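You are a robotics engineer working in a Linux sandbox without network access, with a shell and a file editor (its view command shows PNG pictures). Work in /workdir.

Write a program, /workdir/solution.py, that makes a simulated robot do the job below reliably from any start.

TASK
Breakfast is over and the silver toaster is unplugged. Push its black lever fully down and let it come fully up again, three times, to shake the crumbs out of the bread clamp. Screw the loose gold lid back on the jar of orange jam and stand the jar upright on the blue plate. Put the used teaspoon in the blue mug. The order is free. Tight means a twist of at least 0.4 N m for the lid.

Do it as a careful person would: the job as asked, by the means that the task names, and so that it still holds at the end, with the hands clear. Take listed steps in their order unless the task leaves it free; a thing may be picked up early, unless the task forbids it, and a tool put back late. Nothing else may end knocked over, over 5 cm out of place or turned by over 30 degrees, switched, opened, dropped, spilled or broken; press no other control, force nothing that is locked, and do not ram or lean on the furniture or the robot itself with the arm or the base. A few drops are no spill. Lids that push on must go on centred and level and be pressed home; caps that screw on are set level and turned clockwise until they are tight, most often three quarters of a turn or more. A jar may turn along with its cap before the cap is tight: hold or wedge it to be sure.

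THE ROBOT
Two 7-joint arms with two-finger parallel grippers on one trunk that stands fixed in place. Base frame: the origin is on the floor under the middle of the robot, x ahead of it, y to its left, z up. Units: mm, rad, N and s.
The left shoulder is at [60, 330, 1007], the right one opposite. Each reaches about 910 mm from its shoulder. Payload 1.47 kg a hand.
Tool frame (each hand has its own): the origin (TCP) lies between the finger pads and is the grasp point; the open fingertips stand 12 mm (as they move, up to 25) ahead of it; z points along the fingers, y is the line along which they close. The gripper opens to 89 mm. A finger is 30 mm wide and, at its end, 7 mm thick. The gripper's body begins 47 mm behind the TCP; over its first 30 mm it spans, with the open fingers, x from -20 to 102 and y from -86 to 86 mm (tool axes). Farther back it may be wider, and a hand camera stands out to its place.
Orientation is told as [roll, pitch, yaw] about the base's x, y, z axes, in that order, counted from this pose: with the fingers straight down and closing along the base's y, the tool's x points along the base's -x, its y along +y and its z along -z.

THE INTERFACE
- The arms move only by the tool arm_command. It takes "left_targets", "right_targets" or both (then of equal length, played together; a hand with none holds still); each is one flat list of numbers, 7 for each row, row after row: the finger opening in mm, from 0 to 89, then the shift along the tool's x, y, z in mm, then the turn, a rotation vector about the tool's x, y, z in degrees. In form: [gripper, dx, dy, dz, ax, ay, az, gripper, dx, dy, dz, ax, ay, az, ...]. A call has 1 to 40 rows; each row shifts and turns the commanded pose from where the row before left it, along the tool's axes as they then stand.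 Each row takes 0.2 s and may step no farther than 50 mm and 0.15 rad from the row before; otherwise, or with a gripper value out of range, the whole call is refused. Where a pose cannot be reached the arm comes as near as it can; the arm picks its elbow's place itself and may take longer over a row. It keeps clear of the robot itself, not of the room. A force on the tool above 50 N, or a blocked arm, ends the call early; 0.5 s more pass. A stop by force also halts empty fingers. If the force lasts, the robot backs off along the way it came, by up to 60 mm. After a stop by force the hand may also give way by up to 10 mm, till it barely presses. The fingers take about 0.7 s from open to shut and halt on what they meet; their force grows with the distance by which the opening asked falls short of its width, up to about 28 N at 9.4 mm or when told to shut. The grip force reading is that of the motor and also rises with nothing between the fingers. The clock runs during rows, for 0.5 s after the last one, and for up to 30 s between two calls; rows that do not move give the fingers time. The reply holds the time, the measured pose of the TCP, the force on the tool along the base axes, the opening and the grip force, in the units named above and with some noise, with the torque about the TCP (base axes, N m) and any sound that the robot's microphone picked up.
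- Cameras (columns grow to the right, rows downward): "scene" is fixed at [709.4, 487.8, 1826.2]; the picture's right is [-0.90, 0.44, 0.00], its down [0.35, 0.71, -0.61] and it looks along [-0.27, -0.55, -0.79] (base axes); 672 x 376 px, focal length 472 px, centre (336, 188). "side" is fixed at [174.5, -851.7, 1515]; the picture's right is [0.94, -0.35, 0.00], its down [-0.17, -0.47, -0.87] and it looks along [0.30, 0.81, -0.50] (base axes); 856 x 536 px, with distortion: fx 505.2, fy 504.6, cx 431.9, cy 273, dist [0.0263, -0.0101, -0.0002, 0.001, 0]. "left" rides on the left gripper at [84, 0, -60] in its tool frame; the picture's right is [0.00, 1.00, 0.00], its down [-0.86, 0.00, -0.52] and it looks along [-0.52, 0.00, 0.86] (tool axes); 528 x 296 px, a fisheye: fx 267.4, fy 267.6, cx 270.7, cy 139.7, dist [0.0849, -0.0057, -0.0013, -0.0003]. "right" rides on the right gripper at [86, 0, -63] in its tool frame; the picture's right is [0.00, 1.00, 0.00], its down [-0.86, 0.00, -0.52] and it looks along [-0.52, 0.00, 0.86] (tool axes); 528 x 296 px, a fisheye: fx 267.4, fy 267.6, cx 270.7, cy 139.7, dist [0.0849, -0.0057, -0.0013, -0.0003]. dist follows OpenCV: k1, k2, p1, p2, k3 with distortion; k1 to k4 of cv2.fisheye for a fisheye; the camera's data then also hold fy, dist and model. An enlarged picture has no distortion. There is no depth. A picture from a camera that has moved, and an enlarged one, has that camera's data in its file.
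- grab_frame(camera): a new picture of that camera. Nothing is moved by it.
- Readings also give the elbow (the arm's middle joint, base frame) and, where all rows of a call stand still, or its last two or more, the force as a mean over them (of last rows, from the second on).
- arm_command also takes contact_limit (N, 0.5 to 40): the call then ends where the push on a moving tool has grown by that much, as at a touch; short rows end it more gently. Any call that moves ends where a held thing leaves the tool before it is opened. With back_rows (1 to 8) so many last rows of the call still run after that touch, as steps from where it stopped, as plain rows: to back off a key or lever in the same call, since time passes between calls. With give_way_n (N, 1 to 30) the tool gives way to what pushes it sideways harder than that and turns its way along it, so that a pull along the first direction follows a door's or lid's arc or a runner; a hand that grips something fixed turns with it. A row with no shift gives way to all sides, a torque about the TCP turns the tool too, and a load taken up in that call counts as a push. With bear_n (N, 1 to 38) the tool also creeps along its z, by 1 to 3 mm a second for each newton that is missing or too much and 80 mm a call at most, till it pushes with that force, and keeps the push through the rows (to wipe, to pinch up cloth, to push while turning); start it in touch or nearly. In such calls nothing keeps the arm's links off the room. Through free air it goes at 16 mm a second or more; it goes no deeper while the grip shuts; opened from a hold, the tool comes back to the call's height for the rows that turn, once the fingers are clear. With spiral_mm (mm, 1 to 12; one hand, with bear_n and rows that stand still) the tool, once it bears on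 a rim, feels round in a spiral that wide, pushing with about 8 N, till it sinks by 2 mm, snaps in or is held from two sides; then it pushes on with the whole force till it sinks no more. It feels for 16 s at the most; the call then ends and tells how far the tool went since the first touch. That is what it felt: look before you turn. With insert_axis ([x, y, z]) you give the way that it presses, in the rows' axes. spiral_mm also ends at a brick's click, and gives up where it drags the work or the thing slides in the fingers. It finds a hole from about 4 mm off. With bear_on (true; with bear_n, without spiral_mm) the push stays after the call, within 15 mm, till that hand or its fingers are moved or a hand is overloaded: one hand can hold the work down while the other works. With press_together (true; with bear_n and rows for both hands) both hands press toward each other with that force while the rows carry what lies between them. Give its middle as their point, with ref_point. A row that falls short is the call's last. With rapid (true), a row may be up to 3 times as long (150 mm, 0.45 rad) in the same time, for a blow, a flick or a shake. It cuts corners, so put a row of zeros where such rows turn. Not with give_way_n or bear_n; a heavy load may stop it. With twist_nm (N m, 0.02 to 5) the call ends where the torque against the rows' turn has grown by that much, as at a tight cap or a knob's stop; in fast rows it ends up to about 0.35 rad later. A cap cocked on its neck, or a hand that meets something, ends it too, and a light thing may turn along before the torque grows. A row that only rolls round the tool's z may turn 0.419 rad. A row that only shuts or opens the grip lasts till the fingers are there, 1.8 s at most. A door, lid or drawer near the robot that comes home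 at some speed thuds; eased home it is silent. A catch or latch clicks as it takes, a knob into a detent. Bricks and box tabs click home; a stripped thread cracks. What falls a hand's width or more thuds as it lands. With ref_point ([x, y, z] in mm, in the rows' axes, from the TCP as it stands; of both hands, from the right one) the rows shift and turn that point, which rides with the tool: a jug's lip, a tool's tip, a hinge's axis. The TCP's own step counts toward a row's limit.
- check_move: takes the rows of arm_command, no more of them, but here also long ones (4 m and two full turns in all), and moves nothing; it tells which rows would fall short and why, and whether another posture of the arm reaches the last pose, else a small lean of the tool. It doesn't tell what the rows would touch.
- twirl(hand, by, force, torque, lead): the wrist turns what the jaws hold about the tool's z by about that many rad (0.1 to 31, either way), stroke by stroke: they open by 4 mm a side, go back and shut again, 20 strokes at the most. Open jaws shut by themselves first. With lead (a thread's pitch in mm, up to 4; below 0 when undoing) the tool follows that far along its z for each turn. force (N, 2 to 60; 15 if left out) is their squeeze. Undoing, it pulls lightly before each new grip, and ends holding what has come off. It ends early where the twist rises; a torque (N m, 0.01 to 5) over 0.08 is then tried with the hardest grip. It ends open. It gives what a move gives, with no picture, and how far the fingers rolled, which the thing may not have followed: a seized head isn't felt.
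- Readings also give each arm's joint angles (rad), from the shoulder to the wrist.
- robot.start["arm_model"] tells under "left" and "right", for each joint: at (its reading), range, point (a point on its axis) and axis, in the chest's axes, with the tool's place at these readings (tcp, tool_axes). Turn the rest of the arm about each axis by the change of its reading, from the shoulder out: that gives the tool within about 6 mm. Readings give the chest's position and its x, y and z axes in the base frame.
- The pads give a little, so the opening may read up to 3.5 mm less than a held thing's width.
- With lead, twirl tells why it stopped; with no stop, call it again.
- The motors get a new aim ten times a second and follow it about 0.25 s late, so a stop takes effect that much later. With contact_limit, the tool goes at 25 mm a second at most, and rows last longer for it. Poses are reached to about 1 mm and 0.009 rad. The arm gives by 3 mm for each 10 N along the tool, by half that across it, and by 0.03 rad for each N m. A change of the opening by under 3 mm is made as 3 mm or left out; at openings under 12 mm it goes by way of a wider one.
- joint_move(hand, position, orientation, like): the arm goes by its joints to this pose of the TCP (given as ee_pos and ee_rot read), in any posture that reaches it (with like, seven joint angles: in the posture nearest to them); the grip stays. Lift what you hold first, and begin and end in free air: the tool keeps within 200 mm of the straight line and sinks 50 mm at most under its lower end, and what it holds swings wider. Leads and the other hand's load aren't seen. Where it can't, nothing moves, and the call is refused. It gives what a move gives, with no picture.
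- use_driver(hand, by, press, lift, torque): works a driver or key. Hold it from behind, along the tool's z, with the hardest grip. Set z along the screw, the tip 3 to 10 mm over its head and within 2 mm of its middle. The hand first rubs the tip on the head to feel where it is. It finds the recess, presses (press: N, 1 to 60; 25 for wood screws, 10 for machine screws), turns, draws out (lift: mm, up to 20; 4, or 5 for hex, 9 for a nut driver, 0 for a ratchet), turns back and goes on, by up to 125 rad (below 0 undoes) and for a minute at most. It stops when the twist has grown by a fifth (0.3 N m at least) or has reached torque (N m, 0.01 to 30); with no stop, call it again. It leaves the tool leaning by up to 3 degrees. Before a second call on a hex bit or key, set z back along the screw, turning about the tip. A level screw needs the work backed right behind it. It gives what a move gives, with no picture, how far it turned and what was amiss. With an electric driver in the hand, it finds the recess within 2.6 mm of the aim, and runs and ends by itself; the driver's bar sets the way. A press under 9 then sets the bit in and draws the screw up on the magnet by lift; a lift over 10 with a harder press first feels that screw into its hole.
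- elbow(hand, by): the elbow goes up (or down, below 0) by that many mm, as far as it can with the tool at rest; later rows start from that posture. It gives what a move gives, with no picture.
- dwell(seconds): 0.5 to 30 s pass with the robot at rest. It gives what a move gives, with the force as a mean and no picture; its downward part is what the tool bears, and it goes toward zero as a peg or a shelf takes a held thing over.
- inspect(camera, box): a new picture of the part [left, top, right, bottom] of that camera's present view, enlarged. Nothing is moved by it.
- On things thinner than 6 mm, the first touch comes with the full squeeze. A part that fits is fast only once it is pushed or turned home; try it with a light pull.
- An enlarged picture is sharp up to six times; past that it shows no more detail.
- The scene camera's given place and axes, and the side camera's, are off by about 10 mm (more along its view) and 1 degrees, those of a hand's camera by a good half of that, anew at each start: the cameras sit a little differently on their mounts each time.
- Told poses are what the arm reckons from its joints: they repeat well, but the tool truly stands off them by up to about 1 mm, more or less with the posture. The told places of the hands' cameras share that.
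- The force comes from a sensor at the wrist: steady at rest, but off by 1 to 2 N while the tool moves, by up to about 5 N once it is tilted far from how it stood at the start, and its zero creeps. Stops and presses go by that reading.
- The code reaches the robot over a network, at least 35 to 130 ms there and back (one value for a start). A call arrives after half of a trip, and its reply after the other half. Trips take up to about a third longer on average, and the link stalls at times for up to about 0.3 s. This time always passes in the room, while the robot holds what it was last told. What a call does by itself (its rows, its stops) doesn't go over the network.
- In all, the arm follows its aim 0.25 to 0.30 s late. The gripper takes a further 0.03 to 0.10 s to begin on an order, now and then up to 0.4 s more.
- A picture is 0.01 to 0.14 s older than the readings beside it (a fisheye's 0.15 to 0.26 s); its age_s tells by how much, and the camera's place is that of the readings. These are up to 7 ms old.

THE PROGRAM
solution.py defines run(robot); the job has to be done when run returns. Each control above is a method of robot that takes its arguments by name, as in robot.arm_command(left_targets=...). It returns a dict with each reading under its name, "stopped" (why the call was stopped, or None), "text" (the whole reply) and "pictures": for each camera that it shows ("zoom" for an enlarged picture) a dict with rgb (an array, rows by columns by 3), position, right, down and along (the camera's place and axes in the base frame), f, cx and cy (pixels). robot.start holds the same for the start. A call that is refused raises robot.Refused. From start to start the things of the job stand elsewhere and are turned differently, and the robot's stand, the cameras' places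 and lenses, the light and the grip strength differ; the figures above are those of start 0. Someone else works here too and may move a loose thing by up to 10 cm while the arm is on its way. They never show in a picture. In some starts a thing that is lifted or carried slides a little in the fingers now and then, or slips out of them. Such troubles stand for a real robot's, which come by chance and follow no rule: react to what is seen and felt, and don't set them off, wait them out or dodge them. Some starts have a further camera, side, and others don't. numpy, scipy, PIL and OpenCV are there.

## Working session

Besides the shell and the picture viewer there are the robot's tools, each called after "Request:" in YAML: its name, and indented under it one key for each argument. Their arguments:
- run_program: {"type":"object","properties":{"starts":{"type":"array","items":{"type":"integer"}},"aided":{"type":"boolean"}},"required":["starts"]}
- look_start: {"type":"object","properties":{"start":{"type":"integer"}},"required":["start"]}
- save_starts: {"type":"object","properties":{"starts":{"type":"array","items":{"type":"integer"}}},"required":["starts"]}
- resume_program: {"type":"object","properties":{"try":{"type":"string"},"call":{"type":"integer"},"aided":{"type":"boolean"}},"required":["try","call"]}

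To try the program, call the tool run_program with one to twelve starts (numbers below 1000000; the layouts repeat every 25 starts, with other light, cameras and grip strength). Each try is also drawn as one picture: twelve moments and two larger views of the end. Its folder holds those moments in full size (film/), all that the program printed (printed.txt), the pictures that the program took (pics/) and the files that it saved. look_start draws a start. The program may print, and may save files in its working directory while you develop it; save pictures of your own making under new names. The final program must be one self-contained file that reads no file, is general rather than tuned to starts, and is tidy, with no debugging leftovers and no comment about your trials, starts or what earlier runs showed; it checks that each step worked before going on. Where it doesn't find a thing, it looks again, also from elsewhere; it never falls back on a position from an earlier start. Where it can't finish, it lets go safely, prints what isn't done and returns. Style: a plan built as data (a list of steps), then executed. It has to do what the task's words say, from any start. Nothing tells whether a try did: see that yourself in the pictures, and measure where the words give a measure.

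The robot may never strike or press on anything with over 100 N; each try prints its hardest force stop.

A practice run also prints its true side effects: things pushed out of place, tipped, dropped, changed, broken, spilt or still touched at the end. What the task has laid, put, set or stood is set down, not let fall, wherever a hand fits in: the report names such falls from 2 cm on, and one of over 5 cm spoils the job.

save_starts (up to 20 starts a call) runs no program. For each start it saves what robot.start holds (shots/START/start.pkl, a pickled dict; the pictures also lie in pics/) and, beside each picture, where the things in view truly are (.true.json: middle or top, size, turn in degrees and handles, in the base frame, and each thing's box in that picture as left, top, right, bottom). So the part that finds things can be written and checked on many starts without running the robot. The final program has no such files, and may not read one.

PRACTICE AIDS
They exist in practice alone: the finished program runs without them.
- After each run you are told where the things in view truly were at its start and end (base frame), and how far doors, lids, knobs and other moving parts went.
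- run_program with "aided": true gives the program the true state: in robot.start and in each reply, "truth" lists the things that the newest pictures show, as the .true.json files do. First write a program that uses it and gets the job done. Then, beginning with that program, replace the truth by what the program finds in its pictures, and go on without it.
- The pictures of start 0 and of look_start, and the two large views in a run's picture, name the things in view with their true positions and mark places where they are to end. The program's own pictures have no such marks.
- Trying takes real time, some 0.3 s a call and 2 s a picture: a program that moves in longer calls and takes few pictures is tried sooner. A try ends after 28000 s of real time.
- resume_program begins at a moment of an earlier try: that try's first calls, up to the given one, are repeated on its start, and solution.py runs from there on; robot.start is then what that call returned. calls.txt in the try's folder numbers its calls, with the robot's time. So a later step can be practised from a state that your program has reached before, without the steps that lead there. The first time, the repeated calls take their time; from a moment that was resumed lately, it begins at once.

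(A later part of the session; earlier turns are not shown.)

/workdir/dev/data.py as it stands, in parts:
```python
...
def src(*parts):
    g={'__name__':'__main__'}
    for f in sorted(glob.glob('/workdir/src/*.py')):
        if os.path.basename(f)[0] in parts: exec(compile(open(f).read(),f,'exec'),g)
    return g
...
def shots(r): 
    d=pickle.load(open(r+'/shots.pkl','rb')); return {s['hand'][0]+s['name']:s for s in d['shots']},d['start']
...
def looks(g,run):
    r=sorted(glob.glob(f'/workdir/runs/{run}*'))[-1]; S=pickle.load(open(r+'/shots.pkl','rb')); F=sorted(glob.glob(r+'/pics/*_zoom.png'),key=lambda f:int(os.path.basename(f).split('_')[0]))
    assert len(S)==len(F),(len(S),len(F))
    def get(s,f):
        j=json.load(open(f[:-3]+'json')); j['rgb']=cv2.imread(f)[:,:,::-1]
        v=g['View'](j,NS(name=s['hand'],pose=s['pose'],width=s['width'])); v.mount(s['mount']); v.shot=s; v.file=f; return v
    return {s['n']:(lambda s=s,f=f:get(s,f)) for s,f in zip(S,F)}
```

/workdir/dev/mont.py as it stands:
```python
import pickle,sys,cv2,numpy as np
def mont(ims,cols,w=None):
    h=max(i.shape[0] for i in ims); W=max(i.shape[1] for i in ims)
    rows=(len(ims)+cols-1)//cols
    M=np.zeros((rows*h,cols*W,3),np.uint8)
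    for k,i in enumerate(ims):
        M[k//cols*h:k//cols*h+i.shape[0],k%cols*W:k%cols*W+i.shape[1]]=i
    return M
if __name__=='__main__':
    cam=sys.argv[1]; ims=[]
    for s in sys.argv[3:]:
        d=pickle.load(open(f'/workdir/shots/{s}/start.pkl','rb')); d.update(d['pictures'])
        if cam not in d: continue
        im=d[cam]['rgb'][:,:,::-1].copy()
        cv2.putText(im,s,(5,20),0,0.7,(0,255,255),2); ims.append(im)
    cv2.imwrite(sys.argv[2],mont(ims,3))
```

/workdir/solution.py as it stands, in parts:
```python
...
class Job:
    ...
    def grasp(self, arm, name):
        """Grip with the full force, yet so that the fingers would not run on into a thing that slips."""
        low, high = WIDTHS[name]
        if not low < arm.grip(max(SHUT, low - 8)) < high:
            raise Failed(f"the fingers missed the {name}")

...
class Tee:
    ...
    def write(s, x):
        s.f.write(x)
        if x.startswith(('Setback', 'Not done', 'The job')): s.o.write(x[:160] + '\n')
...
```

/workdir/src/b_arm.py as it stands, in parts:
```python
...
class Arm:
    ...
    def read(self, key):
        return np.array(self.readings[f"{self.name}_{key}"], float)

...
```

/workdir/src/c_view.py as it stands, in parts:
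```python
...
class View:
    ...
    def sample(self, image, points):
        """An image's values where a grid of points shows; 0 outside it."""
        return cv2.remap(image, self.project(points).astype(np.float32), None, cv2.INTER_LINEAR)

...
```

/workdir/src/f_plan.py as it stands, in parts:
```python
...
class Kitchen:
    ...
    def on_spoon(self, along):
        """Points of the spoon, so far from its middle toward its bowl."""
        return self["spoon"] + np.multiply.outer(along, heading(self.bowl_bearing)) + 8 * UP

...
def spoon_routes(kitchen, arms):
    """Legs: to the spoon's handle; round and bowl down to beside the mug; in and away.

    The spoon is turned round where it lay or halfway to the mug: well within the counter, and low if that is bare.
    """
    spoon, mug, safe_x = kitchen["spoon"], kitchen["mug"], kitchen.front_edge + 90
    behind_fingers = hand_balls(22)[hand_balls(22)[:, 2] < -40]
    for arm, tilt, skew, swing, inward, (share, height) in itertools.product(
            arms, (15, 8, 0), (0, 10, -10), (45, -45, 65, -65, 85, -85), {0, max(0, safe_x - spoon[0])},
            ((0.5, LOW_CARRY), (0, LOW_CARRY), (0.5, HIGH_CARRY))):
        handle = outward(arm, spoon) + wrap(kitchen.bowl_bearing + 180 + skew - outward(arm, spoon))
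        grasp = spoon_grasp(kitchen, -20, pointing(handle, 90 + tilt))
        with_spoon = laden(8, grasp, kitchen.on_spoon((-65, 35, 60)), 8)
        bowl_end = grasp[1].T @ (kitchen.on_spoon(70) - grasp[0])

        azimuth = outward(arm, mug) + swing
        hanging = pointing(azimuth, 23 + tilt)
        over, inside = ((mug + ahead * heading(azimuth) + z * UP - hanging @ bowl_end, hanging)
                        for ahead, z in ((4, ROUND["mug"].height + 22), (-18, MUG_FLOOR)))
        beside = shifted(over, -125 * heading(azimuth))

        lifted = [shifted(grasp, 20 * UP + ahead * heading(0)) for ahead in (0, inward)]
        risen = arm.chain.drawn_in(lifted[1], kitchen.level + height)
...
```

View /workdir/dev/m.png

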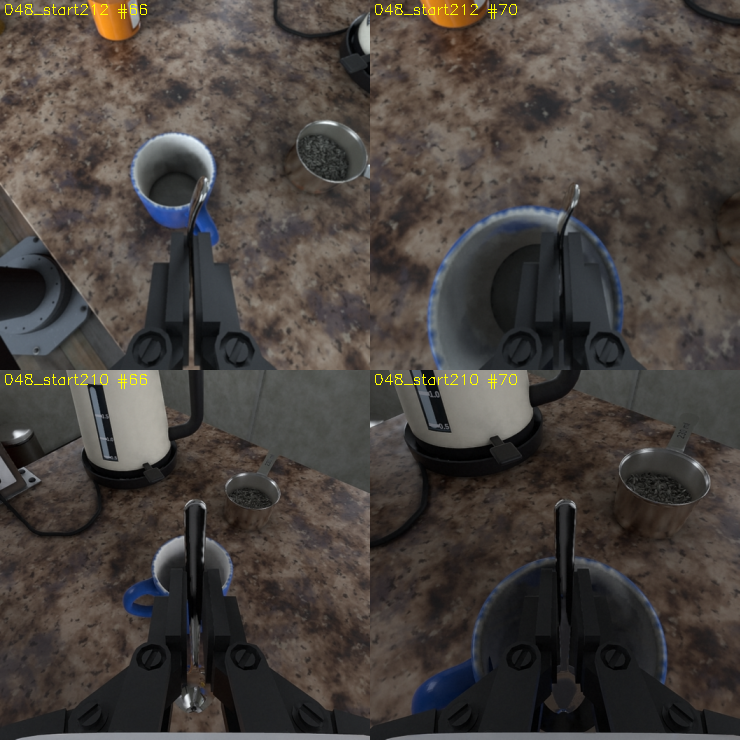

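```bash
cd /workdir/dev; cat data.py; cat > t_rim.py <<'E'
from data import *
import glob,re
g=src(*'abcdef')
CIRCLE,UP,ROUND=g['CIRCLE'],g['UP'],g['ROUND']
def rim2(view,foot):
    rings = foot + ROUND["mug"].height * UP + np.array([35.0, 46.0])[:, None, None] * CIRCLE
    inside, outside = view.sample(view.colours["pale"], rings)
    seen = view.sample(view.clear, rings).all(0)
    return np.sum((inside - outside)*seen)/max(seen.sum(),8)
rows=[]
for run in sorted(glob.glob('/workdir/runs/04[2-8]_start*')):
    try: log=open(run+'/log.txt').read().split('\n'); S={s['n']:s for s in pickle.load(open(run+'/shots.pkl','rb'))}
    except Exception as e: continue
    L=looks(g,os.path.basename(run))
    for i,l in enumerate(log):
        if l.startswith('== inplace mug'):
            n=int(re.match(r'#(\d+)',log[i-1]).group(1))
            v=L[n](); foot=S[n]['kitchen'][1]['mug']
            off=[max(f(v,foot+d*g['heading'](a)) for a in range(0,360,30)) for d in (30,) for f in (g['rim_fit'],rim2)]
            off2=[np.mean([f(v,foot+d*g['heading'](a))>0.2 for a in range(0,360,30) for d in (30,50,80)]) for f in (g['rim_fit'],rim2)]
            print(os.path.basename(run),n,'old %.2f new %.2f'%(g['rim_fit'](v,foot),rim2(v,foot)),np.round(off,2),np.round(off2,2))
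            if '212' in run: print('   ',g['climb'](lambda xy: rim2(v,g['at'](xy,foot[2])),foot[:2],(3,1.5,.7)),foot)
E
python t_rim.py
```

```text
import sys,pickle,glob,os,time,numpy as np,cv2
sys.path.insert(0,'/workdir/dev')
from mont import mont
np.set_printoptions(suppress=True,precision=2,linewidth=200)
def src(*parts):
    g={'__name__':'__main__'}
    for f in sorted(glob.glob('/workdir/src/*.py')):
        if os.path.basename(f)[0] in parts: exec(compile(open(f).read(),f,'exec'),g)
    return g
RUNS=sorted(glob.glob('/workdir/runs/009_*')+glob.glob('/workdir/runs/010_*'))
def shots(r): 
    d=pickle.load(open(r+'/shots.pkl','rb')); return {s['hand'][0]+s['name']:s for s in d['shots']},d['start']
def views(g,r,fix=False):
    S,st=shots(r); m,z=pickle.load(open(r+'/cal.pkl','rb')); V={}
    for k,s in S.items():
        if k.endswith('_raw'): continue
        v=mk(g,s); v.mount(m[s['hand']]); v.shot=s; v.name=k; V[k]=v
    T=list(S.values())[-1]['truth']
    return V,z,T
def ctr(t): return np.array(t.get('centre',t.get('top')))

from types import SimpleNamespace as NS
def mk(g,s): return g['View'](s['pic'],NS(name=s['hand'],pose=s['pose'],width=s['width']))

import json
def looks(g,run):
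    r=sorted(glob.glob(f'/workdir/runs/{run}*'))[-1]; S=pickle.load(open(r+'/shots.pkl','rb')); F=sorted(glob.glob(r+'/pics/*_zoom.png'),key=lambda f:int(os.path.basename(f).split('_')[0]))
    assert len(S)==len(F),(len(S),len(F))
    def get(s,f):
        j=json.load(open(f[:-3]+'json')); j['rgb']=cv2.imread(f)[:,:,::-1]
        v=g['View'](j,NS(name=s['hand'],pose=s['pose'],width=s['width'])); v.mount(s['mount']); v.shot=s; v.file=f; return v
    return {s['n']:(lambda s=s,f=f:get(s,f)) for s,f in zip(S,F)}
042_start115 551 old 0.79 new 0.85 [0.14 0.17] [0. 0.]
042_start115 555 old 0.66 new 0.56 [0.28 0.19] [0.03 0.03]
042_start122 65 old 0.69 new 0.90 [0.17 0.18] [0. 0.]
042_start125 120 old 0.65 new 0.65 [0.16 0.16] [0.   0.03]
042_start125 295 old 0.64 new 0.64 [0.18 0.18] [0.   0.03]
042_start125 299 old 0.84 new 0.91 [0.2  0.25] [0.06 0.03]
042_start127 289 old 0.65 new 0.79 [0.26 0.26] [0.03 0.03]
042_start127 293 old 0.62 new 0.00 [0.19 0.5 ] [0.   0.06]
043_start153 356 old 0.58 new 0.66 [0.13 0.09] [0. 0.]
043_start153 360 old 0.61 new 0.84 [0.19 0.27] [0.   0.03]
043_start155 411 old 0.66 new 0.84 [0.26 0.22] [0.06 0.06]
043_start155 415 old 0.76 new 0.25 [0.22 0.12] [0.03 0.  ]
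043_start156 350 old 0.77 new 0.95 [0.17 0.17] [0. 0.]
043_start156 354 old 0.70 new 0.66 [0.15 0.21] [0.   0.03]
043_start157 504 old 0.68 new 0.86 [0.18 0.22] [0.   0.03]
043_start157 508 old 0.60 new 0.00 [0.19 0.33] [0.   0.06]
043_start163 351 old 0.71 new 0.82 [0.14 0.14] [0. 0.]
043_start163 355 old 0.67 new 0.50 [0.18 0.15] [0.   0.03]
043_start167 353 old 0.40 new 0.47 [0.2  0.24] [0.03 0.03]
043_start167 357 old 0.46 new 0.42 [0.29 0.33] [0.06 0.11]
043_start168 549 old 0.68 new 0.68 [0.18 0.17] [0.03 0.  ]
043_start168 553 old 0.68 new 0.80 [0.11 0.2 ] [0.   0.03]
043_start170 361 old 0.42 new 0.53 [0.16 0.05] [0.06 0.03]
043_start170 365 old 0.51 new 0.64 [0.11 0.16] [0. 0.]
046_start103 309 old 0.59 new 0.60 [0.06 0.07] [0.03 0.03]
046_start157 307 old 0.70 new 0.86 [0.18 0.22] [0.   0.03]
046_start157 311 old 0.61 new 0.12 [0.15 0.42] [0.   0.03]
046_start168 367 old 0.66 new 0.72 [0.16 0.17] [0.03 0.  ]
046_start168 371 old 0.70 new 0.86 [0.12 0.18] [0. 0.]
046_start170 434 old 0.47 new 0.57 [0.14 0.07] [0.   0.03]
046_start170 438 old 0.59 new 0.73 [0.18 0.52] [0.   0.08]
046_start54 365 old 0.64 new 0.64 [0.2 0.2] [0.03 0.03]
046_start54 369 old 0.61 new 0.74 [0.15 0.21] [0.   0.03]
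046_start57 346 old 0.65 new 0.83 [0.19 0.12] [0. 0.]
046_start68 387 old 0.67 new 0.71 [0.24 0.23] [0.03 0.06]
046_start68 391 old 0.74 new 0.88 [0.18 0.22] [0.   0.03]
046_start82 309 old 0.66 new 0.66 [0.24 0.24] [0.06 0.03]
046_start82 313 old 0.77 new 0.92 [0.17 0.31] [0.   0.08]
048_start201 66 old 0.78 new 0.98 [0.15 0.16] [0. 0.]
048_start201 70 old 0.70 new 0.49 [0.16 0.13] [0. 0.]
048_start202 66 old 0.45 new 0.57 [0.17 0.19] [0.03 0.  ]
048_start202 70 old 0.58 new 0.00 [0.14 0.36] [0.   0.06]
048_start205 66 old 0.65 new 0.79 [0.2  0.21] [0.06 0.06]
048_start205 70 old 0.67 new 0.87 [0.16 0.23] [0.   0.06]
048_start208 66 old 0.81 new 0.85 [0.15 0.13] [0.03 0.  ]
048_start208 70 old 0.77 new 0.69 [0.22 0.16] [0.03 0.  ]
048_start209 66 old 0.74 new 0.83 [0.18 0.14] [0. 0.]
048_start209 70 old 0.65 new 0.88 [0.28 0.25] [0.03 0.11]
048_start210 66 old 0.29 new 0.46 [0.22 0.13] [0.03 0.  ]
048_start210 70 old 0.12 new 0.10 [0.08 0.27] [0.   0.03]
048_start210 142 old 0.27 new 0.40 [0.21 0.12] [0.03 0.  ]
048_start210 146 old 0.15 new 0.17 [0.12 0.27] [0.   0.03]
048_start212 66 old 0.74 new 0.93 [0.16 0.11] [0. 0.]
    (array([ 526.19, -317.89]), np.float64(0.9972901344299316)) [ 529.19 -317.09  914.74]
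048_start212 70 old 0.69 new 1.00 [0.14 0.25] [0.   0.06]
    (array([ 529.19, -317.09]), np.float64(1.0)) [ 529.19 -317.09  914.74]
048_start213 66 old 0.74 new 0.87 [0.13 0.12] [0. 0.]
048_start213 70 old 0.65 new 0.25 [0.14 0.19] [0. 0.]
048_start216 66 old 0.78 new 0.78 [0.13 0.15] [0.03 0.  ]
048_start216 70 old 0.68 new 0.84 [0.18 0.11] [0. 0.]
048_start220 66 old 0.56 new 0.67 [0.17 0.14] [0.03 0.03]
048_start220 70 old 0.47 new 0.69 [0.19 0.18] [0. 0.]
048_start221 66 old 0.74 new 0.95 [0.23 0.21] [0.06 0.03]
048_start221 70 old 0.72 new 0.50 [0.19 0.25] [0.   0.03]
048_start224 111 old 0.71 new 0.82 [0.13 0.13] [0.   0.03]
048_start224 115 old 0.69 new 0.90 [0.19 0.31] [0.   0.03]
```

```bash
cd /workdir; python - <<'E'
p='src/f_plan.py'; s=open(p).read()
old="""        bowl_end = grasp[1].T @ (kitchen.on_spoon(70) - grasp[0])
"""
new="""        bowl_end = grasp[1].T @ (kitchen.on_spoon(70) - grasp[0]) * [1, 0.5, 1]
"""
assert old in s
s=s.replace(old,new)
old="""    The spoon is turned round where it lay or halfway to the mug: well within the counter, and low if that is bare.
"""
new="""    The spoon is turned round where it lay or halfway to the mug: well within the counter, and low if that is bare.
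    One that is held askew goes in with the bowl and the fingers equally far off the mug's middle.
"""
assert old in s
s=s.replace(old,new); open(p,'w').write(s)
E
cat src/*.py > solution.py; python -c "import solution"; rm -rf __pycache__; awk 'length>120' solution.py | wc -l; grep -n -i -E "print|open\(|pickle|truth|start[0-9]|debug" solution.py; python -m pyflakes solution.py 2>&1 | head
```

```text
0
1498:            print(f"Setback: {setback}")
1502:    print("Not done: " + "; ".join(undone) if undone else "The job is done.")
python3.13: No module named pyflakes
```

Request:
run_program:
  starts: [1006,1007,1008,1009,1010,1011,1012,1013,1014,1015,1016,1017]

```text
start 1006: the program ran to its end; ended at 949 s after 506 calls; force stops 0; side effects: none; picture: runs/049_start1006/film.png
truly, at the start (base frame, mm): toaster lever middle [881.0, 170.0, 1041.0], slid to -0.0 (shut 0.0, open 76.0); apricot jam jar middle [676.0, 17.0, 966.0], turned 38.0 degrees; side plate top [465.0, 307.0, 921.0], turned 163.0 degrees; teaspoon middle [419.0, -210.0, 922.0], turned 95.0 degrees; mug blue top [561.0, -340.0, 922.0], turned 111.0 degrees; lid middle [500.0, 120.0, 922.0], turned -90.0 degrees; side plate middle [465.0, 307.0, 925.0], turned 163.0 degrees
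truly, at the end (base frame, mm): toaster lever middle [881.0, 170.0, 1041.0], slid to -0.0 (shut 0.0, open 76.0); apricot jam jar middle [465.0, 305.0, 973.0], turned 61.0 degrees; side plate top [465.0, 307.0, 921.0], turned 163.0 degrees; teaspoon middle [570.0, -350.0, 982.0], turned 133.0 degrees; mug blue top [561.0, -340.0, 922.0], turned 111.0 degrees; lid middle [465.0, 305.0, 1021.0], turned -58.0 degrees; side plate middle [465.0, 307.0, 925.0], turned 163.0 degrees; third tripod leg middle [405.0, 685.0, 958.0], turned to 2.7 degrees (shut 0.0, open 52.0); mug middle [555.0, -323.0, 962.0], turned 111.0 degrees; second tripod leg middle [408.0, 672.0, 928.0], turned to 2.2 degrees (shut 0.0, open 52.0)
truly, parts that move: toaster lever slides from 0 (shut) to 76 (open) mm: -0 at the start, -0 to 76 on the way, -0 at the end; third tripod leg turns from 0 (shut) to 52 (open) degrees: 2.7 at the start, 2.7 to 2.7 on the way, 2.7 at the end; second tripod leg turns from 0 (shut) to 52 (open) degrees: 2.2 at the start, 2.2 to 2.2 on the way, 2.2 at the end; kettle switch turns from 0 (shut) to 14 (open) degrees: 0 at the start, 0 to 0 on the way, 0 at the end; kettle lid turns from 0 (shut) to 82 (open) degrees: -0 at the start, -0 to -0 on the way, -0 at the end; toaster browning dial turns from 0 (shut) to 250 (open) degrees: 100 at the start, 100 to 100 on the way, 100 at the end; toaster cancel button slides from 0 (shut) to 2 (open) mm: -0 at the start, -0 to -0 on the way, -0 at the end; kitchen scale tare button slides from 0 (shut) to 2 (open) mm: -0 at the start, -0 to -0 on the way, -0 at the end
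Setback: the fingers missed the spoon
The job is done.

start 1007: the program ran to its end; ended at 619 s after 346 calls; force stops 0; side effects: none; picture: runs/049_start1007/film.png
truly, at the start (base frame, mm): toaster lever middle [881.0, 70.0, 1041.0], slid to -0.0 (shut 0.0, open 76.0); apricot jam jar middle [631.0, -138.0, 966.0], turned 99.0 degrees; side plate top [466.0, 256.0, 921.0], turned 18.0 degrees; teaspoon middle [446.0, -305.0, 922.0], turned 123.0 degrees; mug blue top [579.0, -367.0, 922.0], turned 13.0 degrees; third tripod leg middle [405.0, 585.0, 958.0], turned to 2.7 degrees (shut 0.0, open 52.0); second tripod leg middle [408.0, 572.0, 928.0], turned to 2.2 degrees (shut 0.0, open 52.0); first tripod leg middle [404.0, 615.0, 930.0], turned to 7.7 degrees (shut 0.0, open 52.0); mug middle [596.0, -363.0, 962.0], turned 13.0 degrees; lid middle [500.0, 20.0, 922.0], turned -90.0 degrees
truly, at the end (base frame, mm): toaster lever middle [881.0, 70.0, 1041.0], slid to -0.0 (shut 0.0, open 76.0); apricot jam jar middle [469.0, 262.0, 973.0], turned 129.0 degrees; side plate top [466.0, 256.0, 921.0], turned 18.0 degrees; teaspoon middle [590.0, -377.0, 982.0], turned 129.0 degrees; mug blue top [579.0, -367.0, 922.0], turned 13.0 degrees; lid middle [469.0, 262.0, 1021.0], turned 42.0 degrees; third tripod leg middle [405.0, 585.0, 958.0], turned to 2.7 degrees (shut 0.0, open 52.0); second tripod leg middle [408.0, 572.0, 928.0], turned to 2.2 degrees (shut 0.0, open 52.0); first tripod leg middle [404.0, 615.0, 930.0], turned to 7.7 degrees (shut 0.0, open 52.0); side plate middle [466.0, 256.0, 925.0], turned 18.0 degrees; mug middle [596.0, -363.0, 962.0], turned 13.0 degrees
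truly, parts that move: toaster lever slides from 0 (shut) to 76 (open) mm: -0 at the start, -0 to 76 on the way, -0 at the end; third tripod leg turns from 0 (shut) to 52 (open) degrees: 2.7 at the start, 2.7 to 2.7 on the way, 2.7 at the end; second tripod leg turns from 0 (shut) to 52 (open) degrees: 2.2 at the start, 2.2 to 2.2 on the way, 2.2 at the end; first tripod leg turns from 0 (shut) to 52 (open) degrees: 7.7 at the start, 7.7 to 7.7 on the way, 7.7 at the end; kettle lid turns from 0 (shut) to 82 (open) degrees: -0 at the start, -0 to -0 on the way, -0 at the end; kettle switch turns from 0 (shut) to 14 (open) degrees: 0 at the start, 0 to 0 on the way, 0 at the end; toaster browning dial turns from 0 (shut) to 250 (open) degrees: 100 at the start, 100 to 100 on the way, 100 at the end; toaster cancel button slides from 0 (shut) to 2 (open) mm: -0 at the start, -0 to -0 on the way, -0 at the end
The job is done.

start 1008: the program ran to its end; ended at 826 s after 459 calls; force stops 0; side effects: none; picture: runs/049_start1008/film.png
truly, at the start (base frame, mm): toaster lever middle [881.0, 70.0, 1041.0], slid to -0.0 (shut 0.0, open 76.0); apricot jam jar middle [666.0, -13.0, 966.0], turned 25.0 degrees; side plate top [467.0, 298.0, 921.0], turned 102.0 degrees; teaspoon middle [600.0, -375.0, 922.0], turned -158.0 degrees; mug blue top [629.0, -209.0, 922.0], turned -150.0 degrees; lid middle [500.0, 20.0, 922.0], turned -90.0 degrees; side plate middle [467.0, 298.0, 925.0], turned 102.0 degrees
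truly, at the end (base frame, mm): toaster lever middle [881.0, 70.0, 1041.0], slid to -0.0 (shut 0.0, open 76.0); apricot jam jar middle [468.0, 296.0, 973.0], turned 42.0 degrees; side plate top [467.0, 298.0, 921.0], turned 102.0 degrees; teaspoon middle [639.0, -194.0, 984.0], turned -123.0 degrees; mug blue top [629.0, -209.0, 922.0], turned -150.0 degrees; lid middle [468.0, 296.0, 1021.0], turned 97.0 degrees; third tripod leg middle [405.0, 585.0, 958.0], turned to 2.7 degrees (shut 0.0, open 52.0); second tripod leg middle [408.0, 572.0, 928.0], turned to 2.2 degrees (shut 0.0, open 52.0); first tripod leg middle [404.0, 615.0, 930.0], turned to 7.7 degrees (shut 0.0, open 52.0); side plate middle [467.0, 298.0, 925.0], turned 102.0 degrees
truly, parts that move: toaster lever slides from 0 (shut) to 76 (open) mm: -0 at the start, -0 to 76 on the way, -0 at the end; third tripod leg turns from 0 (shut) to 52 (open) degrees: 2.7 at the start, 2.7 to 2.7 on the way, 2.7 at the end; second tripod leg turns from 0 (shut) to 52 (open) degrees: 2.2 at the start, 2.2 to 2.2 on the way, 2.2 at the end; first tripod leg turns from 0 (shut) to 52 (open) degrees: 7.7 at the start, 7.7 to 7.7 on the way, 7.7 at the end; kettle lid turns from 0 (shut) to 82 (open) degrees: -0 at the start, -0 to -0 on the way, -0 at the end; kettle switch turns from 0 (shut) to 14 (open) degrees: 0 at the start, 0 to 0 on the way, 0 at the end; toaster browning dial turns from 0 (shut) to 250 (open) degrees: 100 at the start, 100 to 100 on the way, 100 at the end; toaster cancel button slides from 0 (shut) to 2 (open) mm: -0 at the start, -0 to -0 on the way, -0 at the end
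Setback: the right arm was stopped: stopped in row 2 (right hand): the held thing left the tool; the commanded pose is now the measured one
The job is done.

start 1009: the program ran to its end; ended at 718 s after 404 calls; force stops 0; side effects: none; picture: runs/049_start1009/film.png
truly, at the start (base frame, mm): toaster lever middle [831.0, 120.0, 1041.0], slid to -0.0 (shut 0.0, open 76.0); apricot jam jar middle [734.0, -139.0, 966.0], turned 176.0 degrees; side plate top [421.0, 356.0, 921.0], turned -162.0 degrees; teaspoon middle [386.0, -181.0, 922.0], turned -68.0 degrees; mug blue top [572.0, -248.0, 922.0], turned 28.0 degrees; third tripod leg middle [355.0, 635.0, 958.0], turned to 2.7 degrees (shut 0.0, open 52.0); second tripod leg middle [358.0, 622.0, 928.0], turned to 2.2 degrees (shut 0.0, open 52.0); first tripod leg middle [354.0, 665.0, 930.0], turned to 7.7 degrees (shut 0.0, open 52.0); mug middle [588.0, -240.0, 962.0], turned 28.0 degrees; phone tripod middle [541.0, 660.0, 948.0], turned 97.0 degrees; tripod extension middle [590.0, 665.0, 951.0], slid to 0.0 (shut 0.0, open 150.0); measuring cup middle [650.0, -500.0, 941.0], turned -78.0 degrees; side plate middle [421.0, 356.0, 925.0], turned -162.0 degrees; phone clamp jaw middle [713.0, 680.0, 991.0], slid to -0.0 (shut 0.0, open 28.0); tripod thumb screw middle [677.0, 704.0, 956.0], turned to 0.0 degrees (shut 0.0, open 120.0)
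truly, at the end (base frame, mm): toaster lever middle [831.0, 120.0, 1041.0], slid to -0.0 (shut 0.0, open 76.0); apricot jam jar middle [421.0, 356.0, 973.0], turned -122.0 degrees; side plate top [421.0, 356.0, 921.0], turned -162.0 degrees; teaspoon middle [582.0, -234.0, 983.0], turned -128.0 degrees; mug blue top [572.0, -248.0, 922.0], turned 28.0 degrees; lid middle [421.0, 356.0, 1021.0], turned -16.0 degrees; side plate middle [421.0, 356.0, 925.0], turned -162.0 degrees; third tripod leg middle [355.0, 635.0, 958.0], turned to 2.7 degrees (shut 0.0, open 52.0); second tripod leg middle [358.0, 622.0, 928.0], turned to 2.2 degrees (shut 0.0, open 52.0); first tripod leg middle [354.0, 665.0, 930.0], turned to 7.7 degrees (shut 0.0, open 52.0)
truly, parts that move: toaster lever slides from 0 (shut) to 76 (open) mm: -0 at the start, -0 to 76 on the way, -0 at the end; third tripod leg turns from 0 (shut) to 52 (open) degrees: 2.7 at the start, 2.7 to 2.7 on the way, 2.7 at the end; second tripod leg turns from 0 (shut) to 52 (open) degrees: 2.2 at the start, 2.2 to 2.2 on the way, 2.2 at the end; first tripod leg turns from 0 (shut) to 52 (open) degrees: 7.7 at the start, 7.7 to 7.7 on the way, 7.7 at the end; tripod extension slides from 0 (shut) to 150 (open) mm: 0 at the start, 0 to 0 on the way, 0 at the end; phone clamp jaw slides from 0 (shut) to 28 (open) mm: -0 at the start, -0 to -0 on the way, -0 at the end; tripod thumb screw turns from 0 (shut) to 120 (open) degrees: 0 at the start, 0 to 0 on the way, 0 at the end; kettle switch turns from 0 (shut) to 14 (open) degrees: 0 at the start, 0 to 0 on the way, 0 at the end
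The job is done.

start 1010: the program ran to its end; ended at 617 s after 344 calls; force stops 0; side effects: none; picture: runs/049_start1010/film.png
truly, at the start (base frame, mm): toaster lever middle [831.0, 20.0, 1041.0], slid to -0.0 (shut 0.0, open 76.0); apricot jam jar middle [572.0, -194.0, 966.0], turned 45.0 degrees; side plate top [432.0, 200.0, 921.0], turned 86.0 degrees; teaspoon middle [700.0, -189.0, 922.0], turned 130.0 degrees; mug blue top [608.0, -378.0, 922.0], turned 60.0 degrees; lid middle [450.0, -30.0, 922.0], turned -90.0 degrees; side plate middle [432.0, 200.0, 925.0], turned 86.0 degrees
truly, at the end (base frame, mm): toaster lever middle [831.0, 20.0, 1041.0], slid to -0.0 (shut 0.0, open 76.0); apricot jam jar middle [432.0, 200.0, 973.0], turned 85.0 degrees; side plate top [432.0, 200.0, 921.0], turned 86.0 degrees; teaspoon middle [614.0, -391.0, 982.0], turned 126.0 degrees; mug blue top [606.0, -379.0, 922.0], turned 57.0 degrees; third tripod leg middle [355.0, 535.0, 958.0], turned to 2.7 degrees (shut 0.0, open 52.0); second tripod leg middle [358.0, 522.0, 928.0], turned to 2.2 degrees (shut 0.0, open 52.0); lid middle [432.0, 200.0, 1021.0], turned 51.0 degrees; first tripod leg middle [354.0, 565.0, 930.0], turned to 7.7 degrees (shut 0.0, open 52.0); phone tripod middle [541.0, 560.0, 948.0], turned 97.0 degrees; side plate middle [432.0, 200.0, 925.0], turned 86.0 degrees
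truly, parts that move: toaster lever slides from 0 (shut) to 76 (open) mm: -0 at the start, -0 to 76 on the way, -0 at the end; third tripod leg turns from 0 (shut) to 52 (open) degrees: 2.7 at the start, 2.7 to 2.7 on the way, 2.7 at the end; second tripod leg turns from 0 (shut) to 52 (open) degrees: 2.2 at the start, 2.2 to 2.2 on the way, 2.2 at the end; first tripod leg turns from 0 (shut) to 52 (open) degrees: 7.7 at the start, 7.7 to 7.7 on the way, 7.7 at the end; toaster browning dial turns from 0 (shut) to 250 (open) degrees: 100 at the start, 100 to 100 on the way, 100 at the end; kettle switch turns from 0 (shut) to 14 (open) degrees: 0 at the start, 0 to 0 on the way, 0 at the end; kettle lid turns from 0 (shut) to 82 (open) degrees: -0 at the start, -0 to -0 on the way, -0 at the end; toaster cancel button slides from 0 (shut) to 2 (open) mm: -0 at the start, -0 to -0 on the way, -0 at the end
The job is done.

start 1011: the program ran to its end; ended at 650 s after 354 calls; force stops 0; side effects: none; picture: runs/049_start1011/film.png
truly, at the start (base frame, mm): toaster lever middle [831.0, 120.0, 1041.0], slid to -0.0 (shut 0.0, open 76.0); apricot jam jar middle [572.0, 82.0, 966.0], turned 135.0 degrees; side plate top [439.0, 290.0, 921.0], turned 105.0 degrees; teaspoon middle [614.0, -160.0, 922.0], turned -62.0 degrees; mug blue top [756.0, -186.0, 922.0], turned 173.0 degrees; lid middle [450.0, 70.0, 922.0], turned -90.0 degrees; side plate middle [439.0, 290.0, 925.0], turned 105.0 degrees
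truly, at the end (base frame, mm): toaster lever middle [831.0, 120.0, 1041.0], slid to -0.0 (shut 0.0, open 76.0); apricot jam jar middle [442.0, 290.0, 973.0], turned 155.0 degrees; side plate top [439.0, 290.0, 921.0], turned 105.0 degrees; teaspoon middle [763.0, -170.0, 983.0], turned -125.0 degrees; mug blue top [756.0, -186.0, 922.0], turned 173.0 degrees; lid middle [442.0, 290.0, 1021.0], turned 179.0 degrees; third tripod leg middle [355.0, 635.0, 958.0], turned to 2.7 degrees (shut 0.0, open 52.0); second tripod leg middle [358.0, 622.0, 928.0], turned to 2.2 degrees (shut 0.0, open 52.0); side plate middle [439.0, 290.0, 925.0], turned 105.0 degrees; first tripod leg middle [354.0, 665.0, 930.0], turned to 7.7 degrees (shut 0.0, open 52.0)
truly, parts that move: toaster lever slides from 0 (shut) to 76 (open) mm: -0 at the start, -0 to 76 on the way, -0 at the end; third tripod leg turns from 0 (shut) to 52 (open) degrees: 2.7 at the start, 2.7 to 2.7 on the way, 2.7 at the end; second tripod leg turns from 0 (shut) to 52 (open) degrees: 2.2 at the start, 2.2 to 2.2 on the way, 2.2 at the end; first tripod leg turns from 0 (shut) to 52 (open) degrees: 7.7 at the start, 7.7 to 7.7 on the way, 7.7 at the end; kettle switch turns from 0 (shut) to 14 (open) degrees: 0 at the start, 0 to 0 on the way, 0 at the end; kettle lid turns from 0 (shut) to 82 (open) degrees: -0 at the start, -0 to -0 on the way, -0 at the end; toaster browning dial turns from 0 (shut) to 250 (open) degrees: 100 at the start, 100 to 100 on the way, 100 at the end; toaster cancel button slides from 0 (shut) to 2 (open) mm: -0 at the start, -0 to -0 on the way, -0 at the end
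The job is done.

start 1012: the program ran to its end; ended at 712 s after 391 calls; force stops 0; side effects: none; picture: runs/049_start1012/film.png
truly, at the start (base frame, mm): toaster lever middle [881.0, 170.0, 1041.0], slid to -0.0 (shut 0.0, open 76.0); apricot jam jar middle [666.0, -28.0, 966.0], turned 106.0 degrees; side plate top [470.0, 343.0, 921.0], turned 78.0 degrees; teaspoon middle [453.0, -191.0, 922.0], turned 142.0 degrees; mug blue top [531.0, -317.0, 922.0], turned -102.0 degrees; lid middle [500.0, 120.0, 922.0], turned -90.0 degrees; mug middle [527.0, -335.0, 962.0], turned -102.0 degrees
truly, at the end (base frame, mm): toaster lever middle [881.0, 170.0, 1041.0], slid to -0.0 (shut 0.0, open 76.0); apricot jam jar middle [472.0, 343.0, 973.0], turned 138.0 degrees; side plate top [470.0, 343.0, 921.0], turned 78.0 degrees; teaspoon middle [541.0, -312.0, 981.0], turned -151.0 degrees; mug blue top [531.0, -317.0, 922.0], turned -102.0 degrees; lid middle [472.0, 343.0, 1021.0], turned -54.0 degrees; side plate middle [470.0, 343.0, 925.0], turned 78.0 degrees; mug middle [527.0, -335.0, 962.0], turned -102.0 degrees; third tripod leg middle [405.0, 685.0, 958.0], turned to 2.7 degrees (shut 0.0, open 52.0); second tripod leg middle [408.0, 672.0, 928.0], turned to 2.2 degrees (shut 0.0, open 52.0)
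truly, parts that move: toaster lever slides from 0 (shut) to 76 (open) mm: -0 at the start, -0 to 76 on the way, -0 at the end; third tripod leg turns from 0 (shut) to 52 (open) degrees: 2.7 at the start, 2.7 to 2.7 on the way, 2.7 at the end; second tripod leg turns from 0 (shut) to 52 (open) degrees: 2.2 at the start, 2.2 to 2.2 on the way, 2.2 at the end; kettle switch turns from 0 (shut) to 14 (open) degrees: 0 at the start, 0 to 0 on the way, 0 at the end; kettle lid turns from 0 (shut) to 82 (open) degrees: -0 at the start, -0 to -0 on the way, -0 at the end; toaster browning dial turns from 0 (shut) to 250 (open) degrees: 100 at the start, 100 to 100 on the way, 100 at the end; toaster cancel button slides from 0 (shut) to 2 (open) mm: -0 at the start, -0 to -0 on the way, -0 at the end; kitchen scale tare button slides from 0 (shut) to 2 (open) mm: -0 at the start, -0 to -0 on the way, -0 at the end
The job is done.

start 1013: the program ran to its end; ended at 752 s after 420 calls; force stops 0; side effects: none; picture: runs/049_start1013/film.png
truly, at the start (base frame, mm): toaster lever middle [881.0, 70.0, 1041.0], slid to -0.0 (shut 0.0, open 76.0); apricot jam jar middle [723.0, -160.0, 966.0], turned -8.0 degrees; side plate top [486.0, 401.0, 921.0], turned -96.0 degrees; teaspoon middle [563.0, -323.0, 922.0], turned 89.0 degrees; mug blue top [473.0, -173.0, 922.0], turned 87.0 degrees; lid middle [500.0, 20.0, 922.0], turned -90.0 degrees; mug middle [474.0, -155.0, 962.0], turned 87.0 degrees
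truly, at the end (base frame, mm): toaster lever middle [881.0, 70.0, 1041.0], slid to -0.0 (shut 0.0, open 76.0); apricot jam jar middle [487.0, 400.0, 973.0], turned 59.0 degrees; side plate top [486.0, 401.0, 921.0], turned -96.0 degrees; teaspoon middle [473.0, -154.0, 984.0], turned -95.0 degrees; mug blue top [473.0, -173.0, 922.0], turned 87.0 degrees; lid middle [487.0, 400.0, 1021.0], turned -73.0 degrees; third tripod leg middle [405.0, 585.0, 958.0], turned to 2.7 degrees (shut 0.0, open 52.0); second tripod leg middle [408.0, 572.0, 928.0], turned to 2.2 degrees (shut 0.0, open 52.0); side plate middle [486.0, 401.0, 925.0], turned -96.0 degrees; first tripod leg middle [404.0, 615.0, 930.0], turned to 7.7 degrees (shut 0.0, open 52.0)
truly, parts that move: toaster lever slides from 0 (shut) to 76 (open) mm: -0 at the start, -0 to 76 on the way, -0 at the end; third tripod leg turns from 0 (shut) to 52 (open) degrees: 2.7 at the start, 2.7 to 2.7 on the way, 2.7 at the end; second tripod leg turns from 0 (shut) to 52 (open) degrees: 2.2 at the start, 2.2 to 2.2 on the way, 2.2 at the end; first tripod leg turns from 0 (shut) to 52 (open) degrees: 7.7 at the start, 7.7 to 7.7 on the way, 7.7 at the end; kettle lid turns from 0 (shut) to 82 (open) degrees: -0 at the start, -0 to -0 on the way, -0 at the end; kettle switch turns from 0 (shut) to 14 (open) degrees: 0 at the start, 0 to 0 on the way, 0 at the end; toaster browning dial turns from 0 (shut) to 250 (open) degrees: 100 at the start, 100 to 100 on the way, 100 at the end; toaster cancel button slides from 0 (shut) to 2 (open) mm: -0 at the start, -0 to -0 on the way, -0 at the end
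The job is done.

start 1014: the program ran to its end; ended at 728 s after 393 calls; force stops 0; side effects: none; picture: runs/049_start1014/film.png
truly, at the start (base frame, mm): toaster lever middle [831.0, 70.0, 1041.0], slid to -0.0 (shut 0.0, open 76.0); apricot jam jar middle [699.0, -231.0, 966.0], turned -87.0 degrees; side plate top [439.0, 380.0, 921.0], turned 79.0 degrees; teaspoon middle [508.0, -203.0, 922.0], turned -2.0 degrees; mug blue top [490.0, -461.0, 922.0], turned -62.0 degrees; lid middle [450.0, 20.0, 922.0], turned -90.0 degrees; side plate middle [439.0, 380.0, 925.0], turned 79.0 degrees; mug middle [499.0, -477.0, 962.0], turned -62.0 degrees
truly, at the end (base frame, mm): toaster lever middle [831.0, 70.0, 1041.0], slid to -0.0 (shut 0.0, open 76.0); apricot jam jar middle [441.0, 379.0, 973.0], turned -5.0 degrees; side plate top [439.0, 380.0, 921.0], turned 79.0 degrees; teaspoon middle [500.0, -473.0, 983.0], turned 99.0 degrees; mug blue top [490.0, -461.0, 922.0], turned -62.0 degrees; lid middle [441.0, 379.0, 1021.0], turned 19.0 degrees; third tripod leg middle [355.0, 585.0, 958.0], turned to 2.7 degrees (shut 0.0, open 52.0); mug middle [499.0, -477.0, 962.0], turned -62.0 degrees; second tripod leg middle [358.0, 572.0, 928.0], turned to 2.2 degrees (shut 0.0, open 52.0); side plate middle [439.0, 380.0, 925.0], turned 79.0 degrees; first tripod leg middle [354.0, 615.0, 930.0], turned to 7.7 degrees (shut 0.0, open 52.0); phone tripod middle [541.0, 610.0, 948.0], turned 97.0 degrees
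truly, parts that move: toaster lever slides from 0 (shut) to 76 (open) mm: -0 at the start, -0 to 76 on the way, -0 at the end; third tripod leg turns from 0 (shut) to 52 (open) degrees: 2.7 at the start, 2.7 to 2.7 on the way, 2.7 at the end; second tripod leg turns from 0 (shut) to 52 (open) degrees: 2.2 at the start, 2.2 to 2.2 on the way, 2.2 at the end; first tripod leg turns from 0 (shut) to 52 (open) degrees: 7.7 at the start, 7.7 to 7.7 on the way, 7.7 at the end; kettle switch turns from 0 (shut) to 14 (open) degrees: 0 at the start, 0 to 0 on the way, 0 at the end; toaster browning dial turns from 0 (shut) to 250 (open) degrees: 100 at the start, 100 to 100 on the way, 100 at the end; kettle lid turns from 0 (shut) to 82 (open) degrees: -0 at the start, -0 to -0 on the way, -0 at the end; toaster cancel button slides from 0 (shut) to 2 (open) mm: -0 at the start, -0 to -0 on the way, -0 at the end
The job is done.

start 1015: the program ran to its end; ended at 813 s after 443 calls; force stops 0; side effects: none; picture: runs/049_start1015/film.png
truly, at the start (base frame, mm): toaster lever middle [881.0, 70.0, 1041.0], slid to -0.0 (shut 0.0, open 76.0); apricot jam jar middle [637.0, 29.0, 966.0], turned -40.0 degrees; side plate top [472.0, 245.0, 921.0], turned 177.0 degrees; teaspoon middle [457.0, -202.0, 922.0], turned -174.0 degrees; mug blue top [675.0, -337.0, 922.0], turned 71.0 degrees; side plate middle [472.0, 245.0, 925.0], turned 177.0 degrees; lid middle [500.0, 20.0, 922.0], turned -90.0 degrees
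truly, at the end (base frame, mm): toaster lever middle [881.0, 70.0, 1041.0], slid to -0.0 (shut 0.0, open 76.0); apricot jam jar middle [476.0, 243.0, 973.0], turned -25.0 degrees; side plate top [472.0, 245.0, 921.0], turned 177.0 degrees; teaspoon middle [687.0, -326.0, 983.0], turned -135.0 degrees; mug blue top [675.0, -337.0, 922.0], turned 71.0 degrees; lid middle [476.0, 243.0, 1021.0], turned -1.0 degrees; third tripod leg middle [405.0, 585.0, 958.0], turned to 2.7 degrees (shut 0.0, open 52.0); second tripod leg middle [408.0, 572.0, 928.0], turned to 2.2 degrees (shut 0.0, open 52.0); first tripod leg middle [404.0, 615.0, 930.0], turned to 7.7 degrees (shut 0.0, open 52.0); side plate middle [472.0, 245.0, 925.0], turned 177.0 degrees
truly, parts that move: toaster lever slides from 0 (shut) to 76 (open) mm: -0 at the start, -0 to 76 on the way, -0 at the end; third tripod leg turns from 0 (shut) to 52 (open) degrees: 2.7 at the start, 2.7 to 2.7 on the way, 2.7 at the end; second tripod leg turns from 0 (shut) to 52 (open) degrees: 2.2 at the start, 2.2 to 2.2 on the way, 2.2 at the end; first tripod leg turns from 0 (shut) to 52 (open) degrees: 7.7 at the start, 7.7 to 7.7 on the way, 7.7 at the end; kettle lid turns from 0 (shut) to 82 (open) degrees: -0 at the start, -0 to -0 on the way, -0 at the end; kettle switch turns from 0 (shut) to 14 (open) degrees: 0 at the start, 0 to 0 on the way, 0 at the end; toaster browning dial turns from 0 (shut) to 250 (open) degrees: 100 at the start, 100 to 100 on the way, 100 at the end; toaster cancel button slides from 0 (shut) to 2 (open) mm: -0 at the start, -0 to -0 on the way, -0 at the end
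Setback: the spoon is not seen where it was
The job is done.

start 1016: the program ran to its end; ended at 748 s after 409 calls; force stops 0; side effects: none; picture: runs/049_start1016/film.png
truly, at the start (base frame, mm): toaster lever middle [881.0, 170.0, 1041.0], slid to -0.0 (shut 0.0, open 76.0); apricot jam jar middle [701.0, -34.0, 966.0], turned -140.0 degrees; side plate top [483.0, 303.0, 921.0], turned -89.0 degrees; teaspoon middle [439.0, -205.0, 922.0], turned 58.0 degrees; mug blue top [557.0, -353.0, 922.0], turned 72.0 degrees; mug middle [562.0, -336.0, 962.0], turned 72.0 degrees; third tripod leg middle [405.0, 685.0, 958.0], turned to 2.7 degrees (shut 0.0, open 52.0); second tripod leg middle [408.0, 672.0, 928.0], turned to 2.2 degrees (shut 0.0, open 52.0); lid middle [500.0, 120.0, 922.0], turned -90.0 degrees; first tripod leg middle [404.0, 715.0, 930.0], turned to 7.7 degrees (shut 0.0, open 52.0)
truly, at the end (base frame, mm): toaster lever middle [881.0, 170.0, 1041.0], slid to -0.0 (shut 0.0, open 76.0); apricot jam jar middle [484.0, 302.0, 973.0], turned -100.0 degrees; side plate top [483.0, 303.0, 921.0], turned -89.0 degrees; teaspoon middle [558.0, -368.0, 982.0], turned 92.0 degrees; mug blue top [557.0, -353.0, 922.0], turned 72.0 degrees; lid middle [484.0, 302.0, 1021.0], turned -34.0 degrees; side plate middle [483.0, 303.0, 925.0], turned -89.0 degrees; mug middle [562.0, -336.0, 962.0], turned 72.0 degrees; third tripod leg middle [405.0, 685.0, 958.0], turned to 2.7 degrees (shut 0.0, open 52.0); second tripod leg middle [408.0, 672.0, 928.0], turned to 2.2 degrees (shut 0.0, open 52.0)
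truly, parts that move: toaster lever slides from 0 (shut) to 76 (open) mm: -0 at the start, -0 to 76 on the way, -0 at the end; third tripod leg turns from 0 (shut) to 52 (open) degrees: 2.7 at the start, 2.7 to 2.7 on the way, 2.7 at the end; second tripod leg turns from 0 (shut) to 52 (open) degrees: 2.2 at the start, 2.2 to 2.2 on the way, 2.2 at the end; first tripod leg turns from 0 (shut) to 52 (open) degrees: 7.7 at the start, 7.7 to 7.7 on the way, 7.7 at the end; kettle switch turns from 0 (shut) to 14 (open) degrees: 0 at the start, 0 to 0 on the way, 0 at the end; kettle lid turns from 0 (shut) to 82 (open) degrees: -0 at the start, -0 to -0 on the way, -0 at the end; toaster browning dial turns from 0 (shut) to 250 (open) degrees: 100 at the start, 100 to 100 on the way, 100 at the end; toaster cancel button slides from 0 (shut) to 2 (open) mm: -0 at the start, -0 to -0 on the way, -0 at the end
The job is done.

start 1017: the program ran to its end; ended at 723 s after 399 calls; force stops 0; side effects: none; picture: runs/049_start1017/film.png
truly, at the start (base frame, mm): toaster lever middle [881.0, 70.0, 1041.0], slid to -0.0 (shut 0.0, open 76.0); apricot jam jar middle [660.0, -30.0, 966.0], turned -123.0 degrees; side plate top [480.0, 222.0, 921.0], turned 28.0 degrees; teaspoon middle [512.0, -392.0, 922.0], turned -120.0 degrees; mug blue top [440.0, -239.0, 922.0], turned 26.0 degrees; mug middle [456.0, -231.0, 962.0], turned 26.0 degrees; side plate middle [480.0, 222.0, 925.0], turned 28.0 degrees; lid middle [500.0, 20.0, 922.0], turned -90.0 degrees
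truly, at the end (base frame, mm): toaster lever middle [881.0, 70.0, 1041.0], slid to -0.0 (shut 0.0, open 76.0); apricot jam jar middle [482.0, 221.0, 973.0], turned -108.0 degrees; side plate top [480.0, 222.0, 921.0], turned 28.0 degrees; teaspoon middle [436.0, -224.0, 982.0], turned -83.0 degrees; mug blue top [440.0, -239.0, 922.0], turned 26.0 degrees; third tripod leg middle [405.0, 585.0, 958.0], turned to 2.7 degrees (shut 0.0, open 52.0); lid middle [482.0, 221.0, 1021.0], turned -6.0 degrees; second tripod leg middle [408.0, 572.0, 928.0], turned to 2.2 degrees (shut 0.0, open 52.0); mug middle [456.0, -231.0, 962.0], turned 26.0 degrees; first tripod leg middle [404.0, 615.0, 930.0], turned to 7.7 degrees (shut 0.0, open 52.0)
truly, parts that move: toaster lever slides from 0 (shut) to 76 (open) mm: -0 at the start, -0 to 76 on the way, -0 at the end; third tripod leg turns from 0 (shut) to 52 (open) degrees: 2.7 at the start, 2.7 to 2.7 on the way, 2.7 at the end; second tripod leg turns from 0 (shut) to 52 (open) degrees: 2.2 at the start, 2.2 to 2.2 on the way, 2.2 at the end; first tripod leg turns from 0 (shut) to 52 (open) degrees: 7.7 at the start, 7.7 to 7.7 on the way, 7.7 at the end; kettle lid turns from 0 (shut) to 82 (open) degrees: -0 at the start, -0 to -0 on the way, -0 at the end; kettle switch turns from 0 (shut) to 14 (open) degrees: 0 at the start, 0 to 0 on the way, 0 at the end; toaster browning dial turns from 0 (shut) to 250 (open) degrees: 100 at the start, 100 to 100 on the way, 100 at the end; toaster cancel button slides from 0 (shut) to 2 (open) mm: -0 at the start, -0 to -0 on the way, -0 at the end
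The job is done.
```

```bash
cd /workdir; ls runs/049_start1008; sed -n '1,3p;120,126p' runs/049_start1008/calls.txt | cut -c1-400; grep -n "left the tool" runs/049_start1008/calls.txt | cut -c1-300
```

```text
calls.txt
film
film.png
pics
printed.txt
solution.py
1 5.3 s joint_move
2 6.7 s joint_move
3 7.5 s arm_command
120 235.0 s inspect
121 236.2 s arm_command
122 237.6 s arm_command
123 238.4 s arm_command
124 241.8 s arm_command
125 243.2 s arm_command
126 244.6 s arm_command
```

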